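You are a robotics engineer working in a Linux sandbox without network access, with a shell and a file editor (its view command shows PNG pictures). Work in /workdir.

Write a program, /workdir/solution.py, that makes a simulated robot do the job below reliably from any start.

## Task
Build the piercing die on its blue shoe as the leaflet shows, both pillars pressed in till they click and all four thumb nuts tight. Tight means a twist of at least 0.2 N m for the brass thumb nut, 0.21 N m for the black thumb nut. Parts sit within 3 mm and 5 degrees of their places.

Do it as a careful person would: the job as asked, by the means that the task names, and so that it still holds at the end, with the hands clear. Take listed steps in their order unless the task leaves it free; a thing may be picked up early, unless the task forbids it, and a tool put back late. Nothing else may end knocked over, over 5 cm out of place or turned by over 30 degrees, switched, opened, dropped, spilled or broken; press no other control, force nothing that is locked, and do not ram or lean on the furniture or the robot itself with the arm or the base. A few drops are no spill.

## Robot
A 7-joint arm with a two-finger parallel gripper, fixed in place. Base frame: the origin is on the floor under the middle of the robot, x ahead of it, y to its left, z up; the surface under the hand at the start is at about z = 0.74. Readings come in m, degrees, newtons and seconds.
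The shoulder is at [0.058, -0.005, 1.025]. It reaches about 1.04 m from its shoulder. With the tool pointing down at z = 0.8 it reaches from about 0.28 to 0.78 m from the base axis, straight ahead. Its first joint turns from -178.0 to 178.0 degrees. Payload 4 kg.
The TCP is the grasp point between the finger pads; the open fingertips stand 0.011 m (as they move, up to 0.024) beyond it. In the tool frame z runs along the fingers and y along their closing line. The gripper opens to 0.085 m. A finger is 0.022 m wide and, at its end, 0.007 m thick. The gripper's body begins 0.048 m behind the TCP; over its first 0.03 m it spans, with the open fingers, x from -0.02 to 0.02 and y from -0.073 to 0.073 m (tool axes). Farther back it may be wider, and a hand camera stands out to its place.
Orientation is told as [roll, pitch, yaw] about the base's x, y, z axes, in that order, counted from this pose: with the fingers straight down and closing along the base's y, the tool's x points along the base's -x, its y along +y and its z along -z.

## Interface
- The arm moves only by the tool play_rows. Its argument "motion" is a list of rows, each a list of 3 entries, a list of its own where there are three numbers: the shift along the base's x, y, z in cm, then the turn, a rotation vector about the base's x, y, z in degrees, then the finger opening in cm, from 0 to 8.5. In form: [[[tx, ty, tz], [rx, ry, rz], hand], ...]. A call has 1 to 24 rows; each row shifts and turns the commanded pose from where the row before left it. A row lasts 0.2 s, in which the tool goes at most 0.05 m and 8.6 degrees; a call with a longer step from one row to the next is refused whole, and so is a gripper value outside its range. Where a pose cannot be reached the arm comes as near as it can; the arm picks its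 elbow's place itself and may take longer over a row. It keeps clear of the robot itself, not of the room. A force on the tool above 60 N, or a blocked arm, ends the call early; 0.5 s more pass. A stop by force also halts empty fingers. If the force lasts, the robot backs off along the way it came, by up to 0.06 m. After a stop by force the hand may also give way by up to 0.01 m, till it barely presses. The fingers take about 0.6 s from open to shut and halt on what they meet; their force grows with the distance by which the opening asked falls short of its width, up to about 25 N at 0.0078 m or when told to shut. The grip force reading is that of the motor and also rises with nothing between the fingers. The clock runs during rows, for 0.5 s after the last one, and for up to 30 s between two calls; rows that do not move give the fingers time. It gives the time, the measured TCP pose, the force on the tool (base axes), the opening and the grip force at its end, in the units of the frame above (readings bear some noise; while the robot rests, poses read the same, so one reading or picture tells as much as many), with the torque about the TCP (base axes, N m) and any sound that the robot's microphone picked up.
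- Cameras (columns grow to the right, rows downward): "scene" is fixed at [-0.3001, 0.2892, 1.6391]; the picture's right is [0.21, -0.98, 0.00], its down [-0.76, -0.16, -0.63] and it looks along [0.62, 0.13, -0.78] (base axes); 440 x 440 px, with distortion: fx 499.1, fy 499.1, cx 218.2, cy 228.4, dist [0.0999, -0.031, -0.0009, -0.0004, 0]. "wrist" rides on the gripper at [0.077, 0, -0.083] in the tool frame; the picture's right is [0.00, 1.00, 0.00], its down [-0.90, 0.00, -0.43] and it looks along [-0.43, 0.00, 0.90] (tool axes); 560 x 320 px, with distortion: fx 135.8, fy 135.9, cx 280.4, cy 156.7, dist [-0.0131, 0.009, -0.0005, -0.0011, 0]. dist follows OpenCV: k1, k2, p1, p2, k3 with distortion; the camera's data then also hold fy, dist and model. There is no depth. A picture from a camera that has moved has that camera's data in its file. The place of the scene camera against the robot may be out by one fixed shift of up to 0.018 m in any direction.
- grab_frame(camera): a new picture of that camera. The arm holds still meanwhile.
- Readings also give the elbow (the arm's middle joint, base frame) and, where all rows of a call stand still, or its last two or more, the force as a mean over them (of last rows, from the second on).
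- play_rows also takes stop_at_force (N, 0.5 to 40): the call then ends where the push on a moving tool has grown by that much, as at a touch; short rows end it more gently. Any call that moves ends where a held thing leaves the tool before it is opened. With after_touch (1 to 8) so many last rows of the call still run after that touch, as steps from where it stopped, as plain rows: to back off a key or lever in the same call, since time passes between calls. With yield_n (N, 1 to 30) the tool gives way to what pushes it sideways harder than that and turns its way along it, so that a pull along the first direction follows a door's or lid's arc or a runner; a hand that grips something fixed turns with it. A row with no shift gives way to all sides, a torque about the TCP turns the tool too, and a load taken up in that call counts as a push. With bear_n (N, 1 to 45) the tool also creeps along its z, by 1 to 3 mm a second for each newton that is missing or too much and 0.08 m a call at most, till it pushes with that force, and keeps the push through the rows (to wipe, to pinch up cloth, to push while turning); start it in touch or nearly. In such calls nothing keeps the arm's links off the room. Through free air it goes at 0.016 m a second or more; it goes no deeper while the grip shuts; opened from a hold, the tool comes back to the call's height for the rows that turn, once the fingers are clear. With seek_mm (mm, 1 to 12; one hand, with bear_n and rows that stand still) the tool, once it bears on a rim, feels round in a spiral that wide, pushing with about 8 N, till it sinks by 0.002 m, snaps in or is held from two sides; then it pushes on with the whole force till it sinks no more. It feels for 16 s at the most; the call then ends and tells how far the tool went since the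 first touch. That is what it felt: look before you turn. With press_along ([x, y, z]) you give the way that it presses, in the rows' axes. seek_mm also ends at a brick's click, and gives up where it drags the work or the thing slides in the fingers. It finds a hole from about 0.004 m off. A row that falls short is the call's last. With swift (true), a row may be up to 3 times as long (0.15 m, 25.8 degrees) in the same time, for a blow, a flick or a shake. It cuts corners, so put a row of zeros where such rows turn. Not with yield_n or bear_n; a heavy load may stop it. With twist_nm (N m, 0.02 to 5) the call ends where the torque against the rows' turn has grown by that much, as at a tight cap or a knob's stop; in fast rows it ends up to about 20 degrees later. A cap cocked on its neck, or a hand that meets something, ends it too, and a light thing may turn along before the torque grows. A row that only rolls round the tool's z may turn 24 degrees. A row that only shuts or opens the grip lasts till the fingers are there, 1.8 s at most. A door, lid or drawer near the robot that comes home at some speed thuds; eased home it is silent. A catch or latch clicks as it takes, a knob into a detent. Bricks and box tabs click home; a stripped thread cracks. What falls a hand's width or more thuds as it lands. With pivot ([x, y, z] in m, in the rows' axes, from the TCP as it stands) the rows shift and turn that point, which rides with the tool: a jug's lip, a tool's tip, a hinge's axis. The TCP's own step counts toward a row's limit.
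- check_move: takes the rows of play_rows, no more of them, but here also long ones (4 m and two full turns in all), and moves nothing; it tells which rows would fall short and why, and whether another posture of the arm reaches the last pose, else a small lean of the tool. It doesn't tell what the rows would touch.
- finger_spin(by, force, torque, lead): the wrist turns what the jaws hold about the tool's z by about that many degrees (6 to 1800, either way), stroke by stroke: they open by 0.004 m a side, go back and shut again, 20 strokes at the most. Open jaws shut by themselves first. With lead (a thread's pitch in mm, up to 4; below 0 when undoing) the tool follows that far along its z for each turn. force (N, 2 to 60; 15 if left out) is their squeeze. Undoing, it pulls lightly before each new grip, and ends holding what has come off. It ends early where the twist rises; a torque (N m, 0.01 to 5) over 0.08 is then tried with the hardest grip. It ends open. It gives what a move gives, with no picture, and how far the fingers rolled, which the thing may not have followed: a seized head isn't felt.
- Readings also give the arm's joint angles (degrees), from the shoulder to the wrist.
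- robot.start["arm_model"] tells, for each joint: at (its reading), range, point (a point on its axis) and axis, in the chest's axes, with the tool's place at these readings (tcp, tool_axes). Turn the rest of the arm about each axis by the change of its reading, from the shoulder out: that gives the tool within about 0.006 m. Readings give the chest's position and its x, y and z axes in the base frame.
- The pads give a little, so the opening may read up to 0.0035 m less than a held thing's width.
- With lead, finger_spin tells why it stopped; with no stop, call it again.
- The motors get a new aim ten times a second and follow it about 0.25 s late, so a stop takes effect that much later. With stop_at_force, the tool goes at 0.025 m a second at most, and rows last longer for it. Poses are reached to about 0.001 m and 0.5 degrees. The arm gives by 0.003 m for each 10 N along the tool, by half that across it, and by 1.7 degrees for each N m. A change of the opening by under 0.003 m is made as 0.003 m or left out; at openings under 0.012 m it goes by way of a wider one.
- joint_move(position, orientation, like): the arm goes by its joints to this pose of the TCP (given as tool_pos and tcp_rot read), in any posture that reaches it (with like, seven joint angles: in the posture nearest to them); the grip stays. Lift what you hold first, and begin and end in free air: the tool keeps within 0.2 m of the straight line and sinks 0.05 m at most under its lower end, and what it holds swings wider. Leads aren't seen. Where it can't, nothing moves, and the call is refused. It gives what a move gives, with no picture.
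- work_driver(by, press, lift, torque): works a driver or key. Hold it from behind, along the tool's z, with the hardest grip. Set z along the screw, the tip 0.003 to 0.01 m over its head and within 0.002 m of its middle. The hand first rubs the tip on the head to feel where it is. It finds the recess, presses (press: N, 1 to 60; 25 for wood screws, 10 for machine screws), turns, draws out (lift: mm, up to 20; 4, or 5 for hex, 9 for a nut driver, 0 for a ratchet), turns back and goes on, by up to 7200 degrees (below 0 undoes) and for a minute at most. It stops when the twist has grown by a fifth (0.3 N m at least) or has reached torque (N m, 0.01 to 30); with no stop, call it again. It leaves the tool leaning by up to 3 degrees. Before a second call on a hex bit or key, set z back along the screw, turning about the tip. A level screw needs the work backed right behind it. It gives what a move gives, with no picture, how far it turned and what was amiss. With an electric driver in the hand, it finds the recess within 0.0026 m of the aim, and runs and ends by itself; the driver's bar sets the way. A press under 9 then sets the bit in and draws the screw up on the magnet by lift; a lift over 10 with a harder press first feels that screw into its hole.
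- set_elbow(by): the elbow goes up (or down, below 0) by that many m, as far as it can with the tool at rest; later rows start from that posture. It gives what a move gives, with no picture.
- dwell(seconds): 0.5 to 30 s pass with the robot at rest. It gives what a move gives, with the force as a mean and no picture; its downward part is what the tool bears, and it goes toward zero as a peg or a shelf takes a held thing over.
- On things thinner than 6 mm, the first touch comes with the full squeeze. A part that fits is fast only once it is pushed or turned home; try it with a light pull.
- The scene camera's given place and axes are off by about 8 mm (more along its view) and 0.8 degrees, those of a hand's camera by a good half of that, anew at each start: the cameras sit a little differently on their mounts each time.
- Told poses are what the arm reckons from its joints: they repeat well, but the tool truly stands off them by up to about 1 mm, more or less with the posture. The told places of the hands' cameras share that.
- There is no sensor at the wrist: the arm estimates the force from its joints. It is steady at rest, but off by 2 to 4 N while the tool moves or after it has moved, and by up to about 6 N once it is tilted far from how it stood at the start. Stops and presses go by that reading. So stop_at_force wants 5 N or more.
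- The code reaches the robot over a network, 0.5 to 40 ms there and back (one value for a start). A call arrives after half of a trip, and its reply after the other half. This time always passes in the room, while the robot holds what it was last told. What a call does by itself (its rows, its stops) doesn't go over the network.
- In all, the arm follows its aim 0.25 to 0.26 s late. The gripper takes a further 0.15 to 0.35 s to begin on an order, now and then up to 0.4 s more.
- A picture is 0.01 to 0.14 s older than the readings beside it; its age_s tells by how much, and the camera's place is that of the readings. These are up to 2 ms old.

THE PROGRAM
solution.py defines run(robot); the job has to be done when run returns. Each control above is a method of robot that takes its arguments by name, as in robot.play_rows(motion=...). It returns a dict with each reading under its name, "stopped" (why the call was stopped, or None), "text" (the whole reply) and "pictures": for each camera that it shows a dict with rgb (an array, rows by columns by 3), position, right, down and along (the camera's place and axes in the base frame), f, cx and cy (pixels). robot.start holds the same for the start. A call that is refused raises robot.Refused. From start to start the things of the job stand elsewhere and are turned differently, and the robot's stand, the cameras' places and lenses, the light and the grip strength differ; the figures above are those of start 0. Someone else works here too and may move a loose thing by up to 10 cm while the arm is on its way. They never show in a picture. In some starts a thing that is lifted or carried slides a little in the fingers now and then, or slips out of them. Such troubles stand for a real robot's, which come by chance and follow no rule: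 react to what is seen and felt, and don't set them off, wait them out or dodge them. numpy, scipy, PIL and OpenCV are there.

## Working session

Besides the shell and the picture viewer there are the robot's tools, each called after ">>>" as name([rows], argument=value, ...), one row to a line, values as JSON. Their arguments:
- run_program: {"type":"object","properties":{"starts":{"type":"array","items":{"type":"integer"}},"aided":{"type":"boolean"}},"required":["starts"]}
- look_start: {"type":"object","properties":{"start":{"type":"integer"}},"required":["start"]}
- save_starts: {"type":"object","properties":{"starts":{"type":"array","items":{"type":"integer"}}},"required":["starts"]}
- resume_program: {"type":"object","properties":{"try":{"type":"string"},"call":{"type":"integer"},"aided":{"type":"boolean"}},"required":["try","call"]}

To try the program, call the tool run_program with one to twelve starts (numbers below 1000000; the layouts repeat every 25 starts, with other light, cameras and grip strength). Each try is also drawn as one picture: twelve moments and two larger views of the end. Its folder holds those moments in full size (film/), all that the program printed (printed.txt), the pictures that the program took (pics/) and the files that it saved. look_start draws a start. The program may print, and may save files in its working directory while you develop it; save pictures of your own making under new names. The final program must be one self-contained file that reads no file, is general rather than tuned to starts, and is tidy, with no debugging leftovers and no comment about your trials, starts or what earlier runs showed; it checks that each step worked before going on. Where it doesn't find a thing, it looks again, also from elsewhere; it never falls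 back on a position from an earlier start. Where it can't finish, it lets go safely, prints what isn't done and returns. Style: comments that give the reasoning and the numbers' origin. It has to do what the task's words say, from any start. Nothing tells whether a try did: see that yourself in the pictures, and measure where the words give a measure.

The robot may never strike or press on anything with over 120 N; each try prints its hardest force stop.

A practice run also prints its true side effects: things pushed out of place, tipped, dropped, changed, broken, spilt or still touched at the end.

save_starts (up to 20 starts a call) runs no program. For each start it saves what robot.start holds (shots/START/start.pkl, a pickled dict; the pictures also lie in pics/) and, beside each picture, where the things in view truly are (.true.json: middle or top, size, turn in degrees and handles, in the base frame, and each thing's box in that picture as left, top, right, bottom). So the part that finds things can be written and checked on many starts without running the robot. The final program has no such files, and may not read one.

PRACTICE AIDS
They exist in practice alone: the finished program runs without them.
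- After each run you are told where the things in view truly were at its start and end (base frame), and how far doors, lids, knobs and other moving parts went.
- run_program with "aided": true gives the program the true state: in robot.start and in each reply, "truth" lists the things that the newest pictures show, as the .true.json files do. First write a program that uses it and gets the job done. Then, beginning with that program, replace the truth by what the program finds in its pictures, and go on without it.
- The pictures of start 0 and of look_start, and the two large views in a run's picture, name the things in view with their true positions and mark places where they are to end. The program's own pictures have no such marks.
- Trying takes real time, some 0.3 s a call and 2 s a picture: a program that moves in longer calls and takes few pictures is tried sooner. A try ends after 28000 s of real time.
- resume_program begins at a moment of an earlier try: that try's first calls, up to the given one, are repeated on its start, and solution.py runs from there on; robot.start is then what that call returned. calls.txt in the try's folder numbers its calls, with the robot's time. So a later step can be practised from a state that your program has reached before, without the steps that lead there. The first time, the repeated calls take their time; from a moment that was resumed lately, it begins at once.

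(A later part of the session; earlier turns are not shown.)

View /tmp/sheets/044_start132.png

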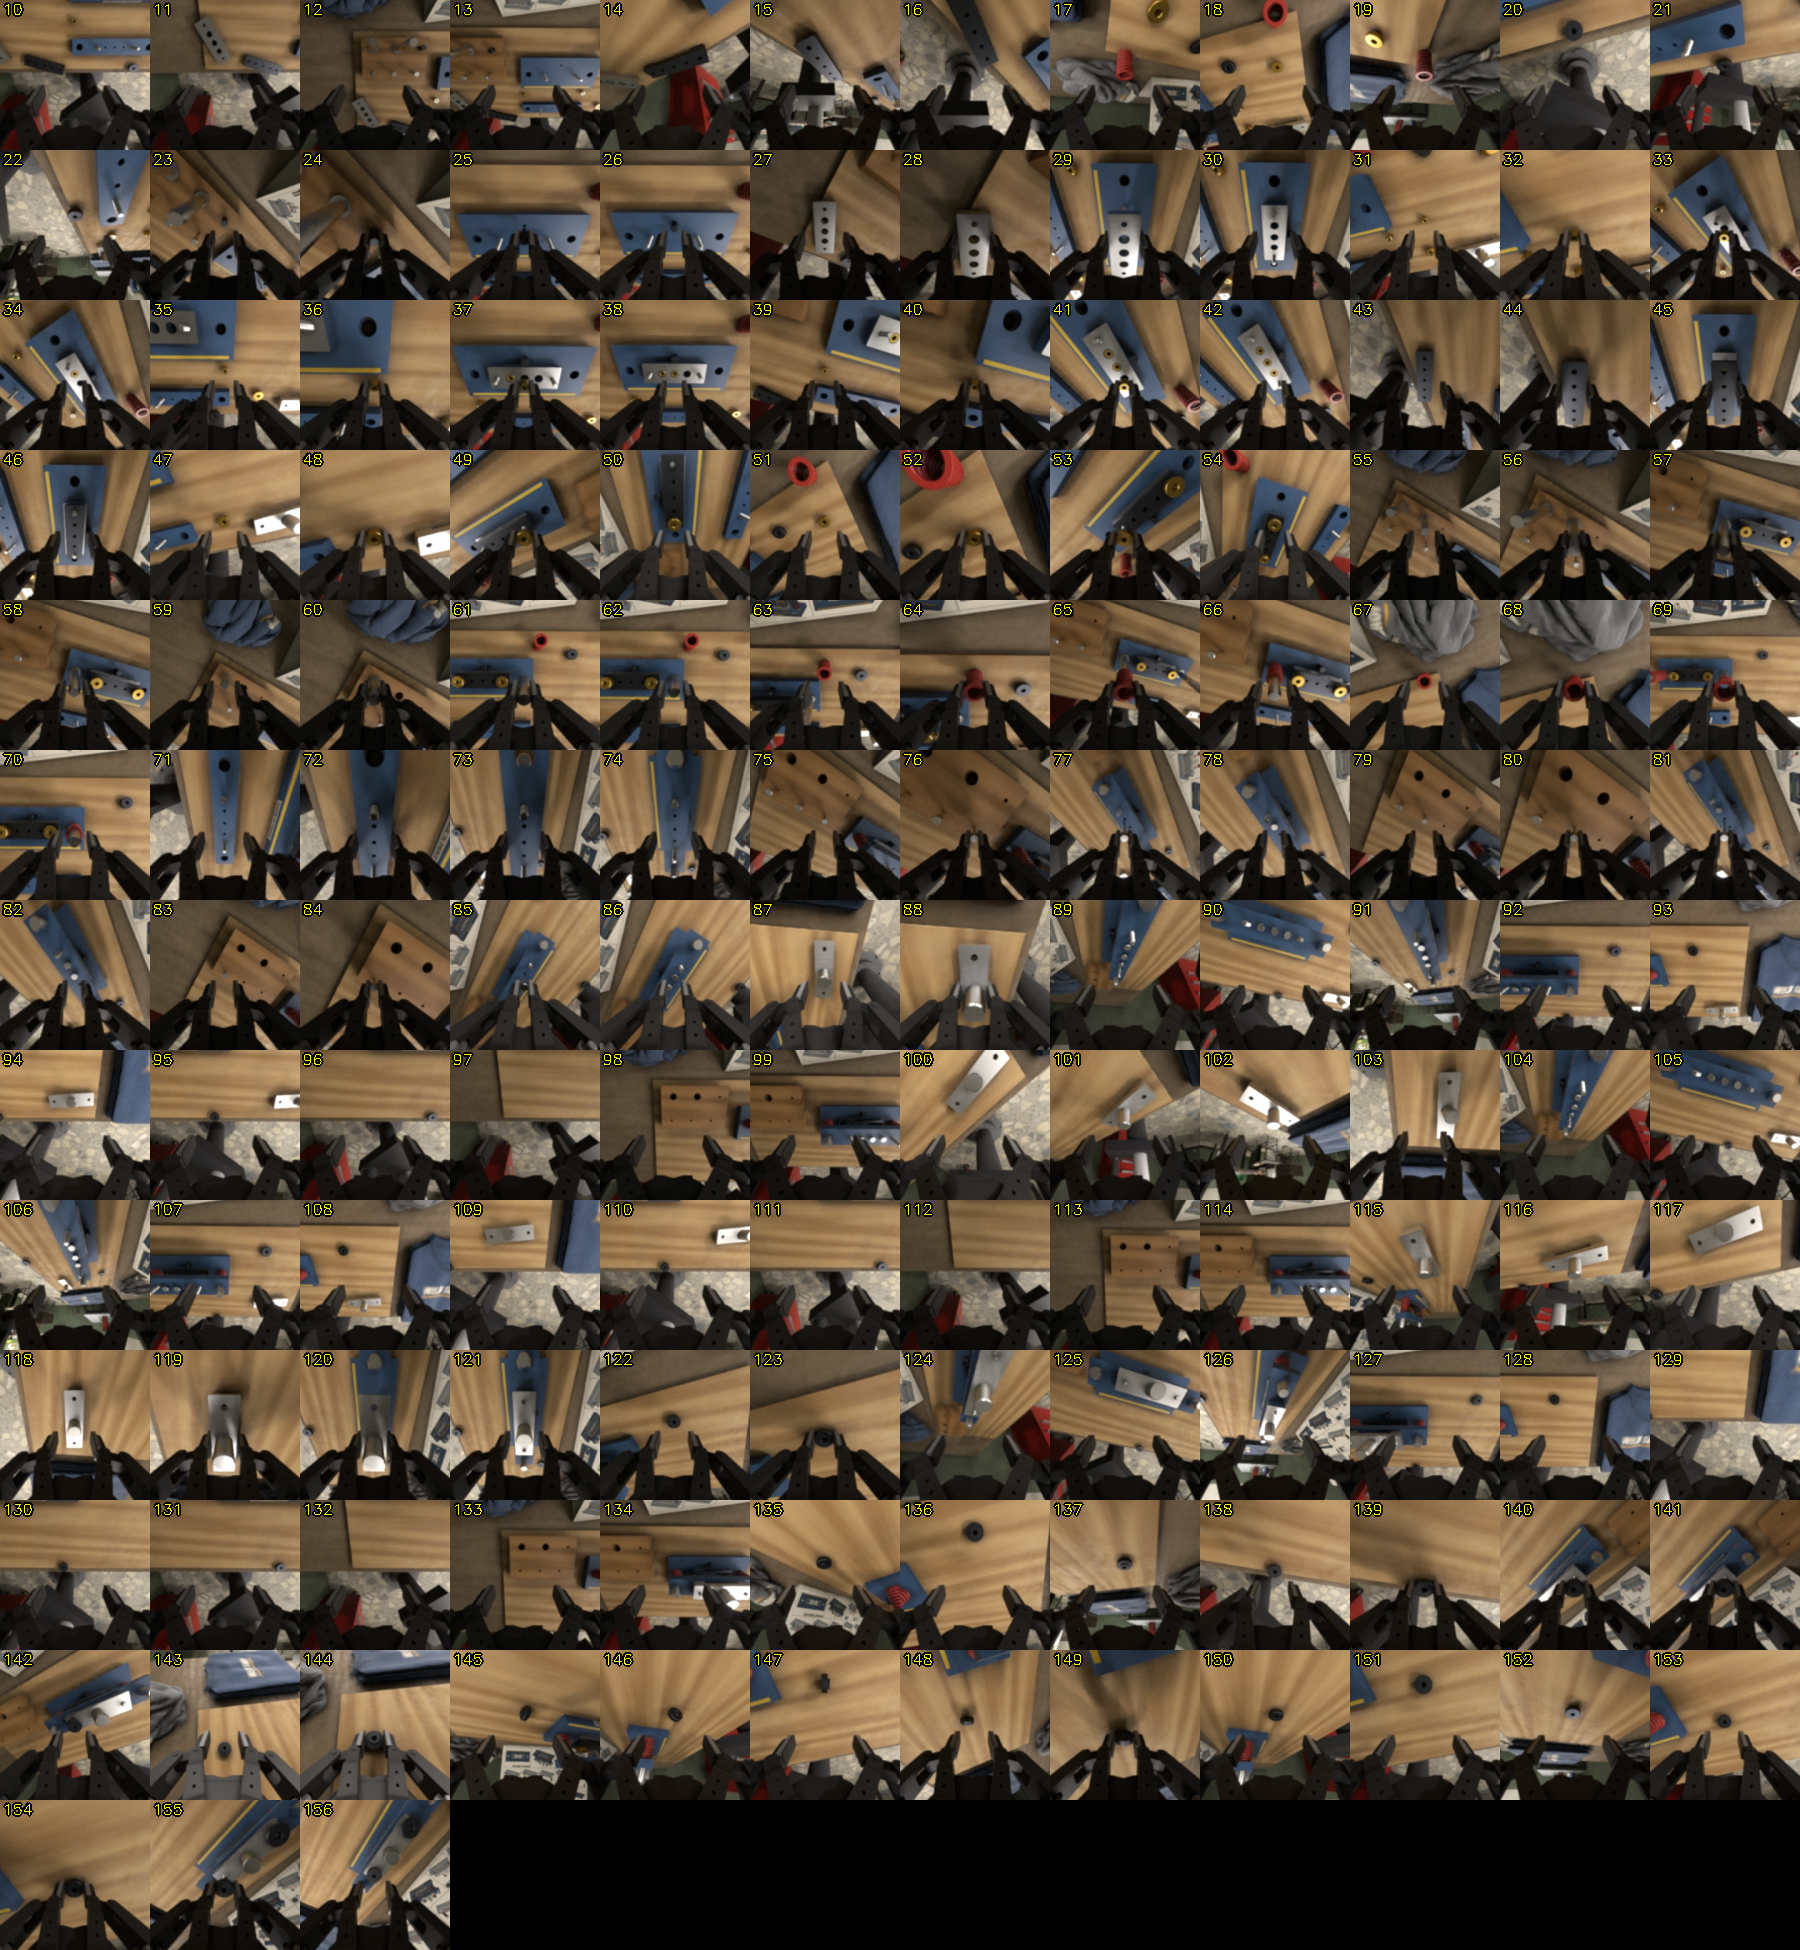

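View /tmp/sheets/044_start130.png

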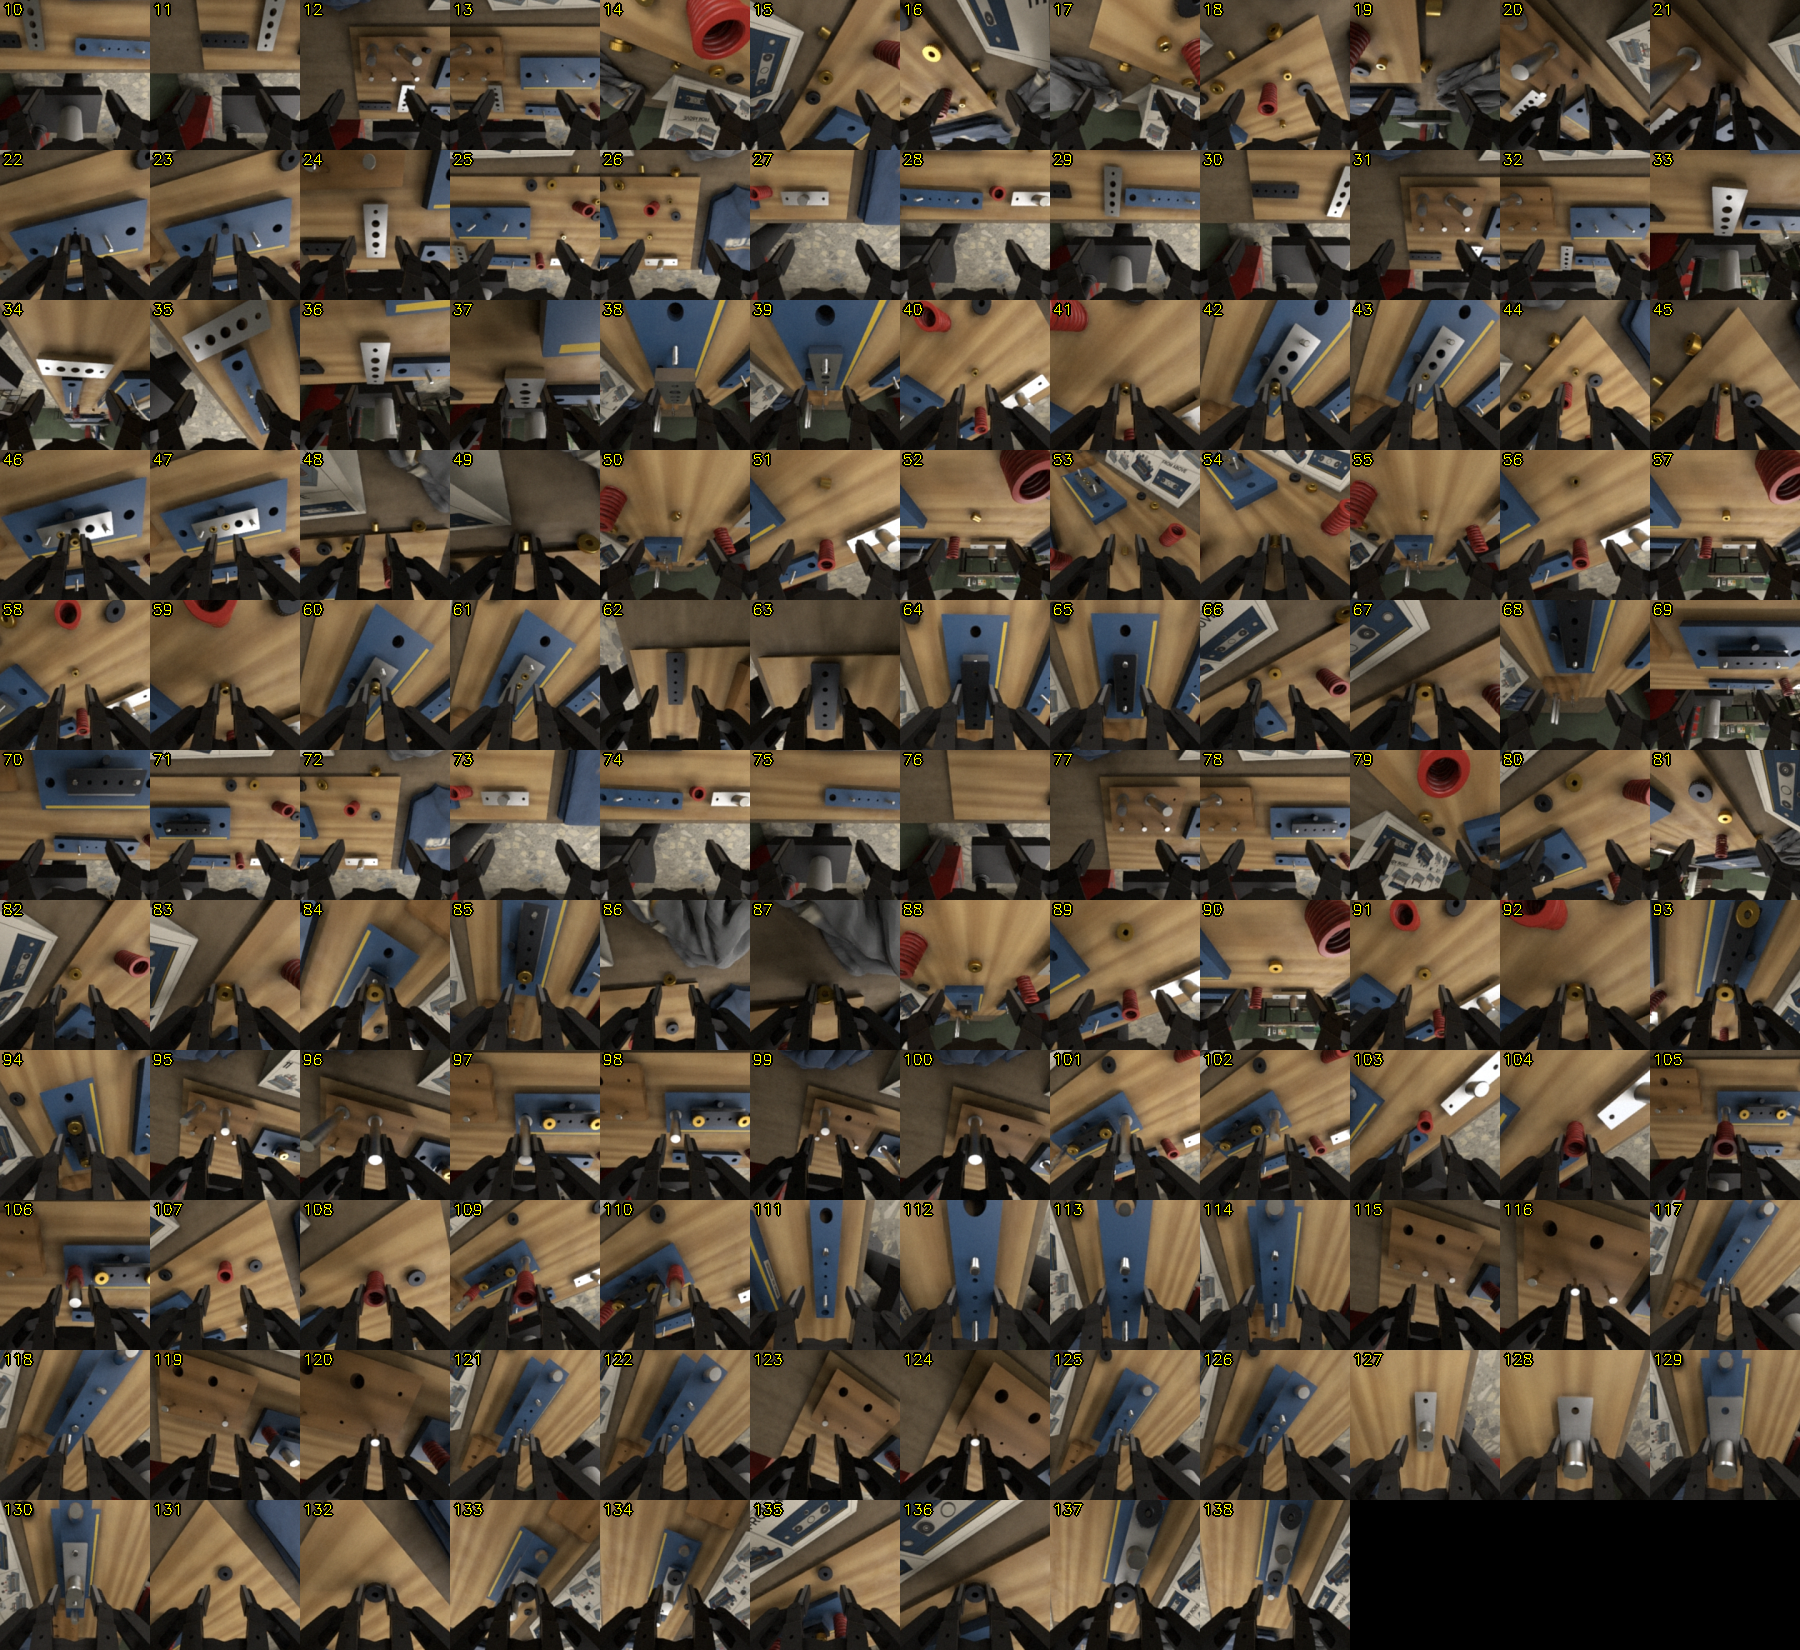

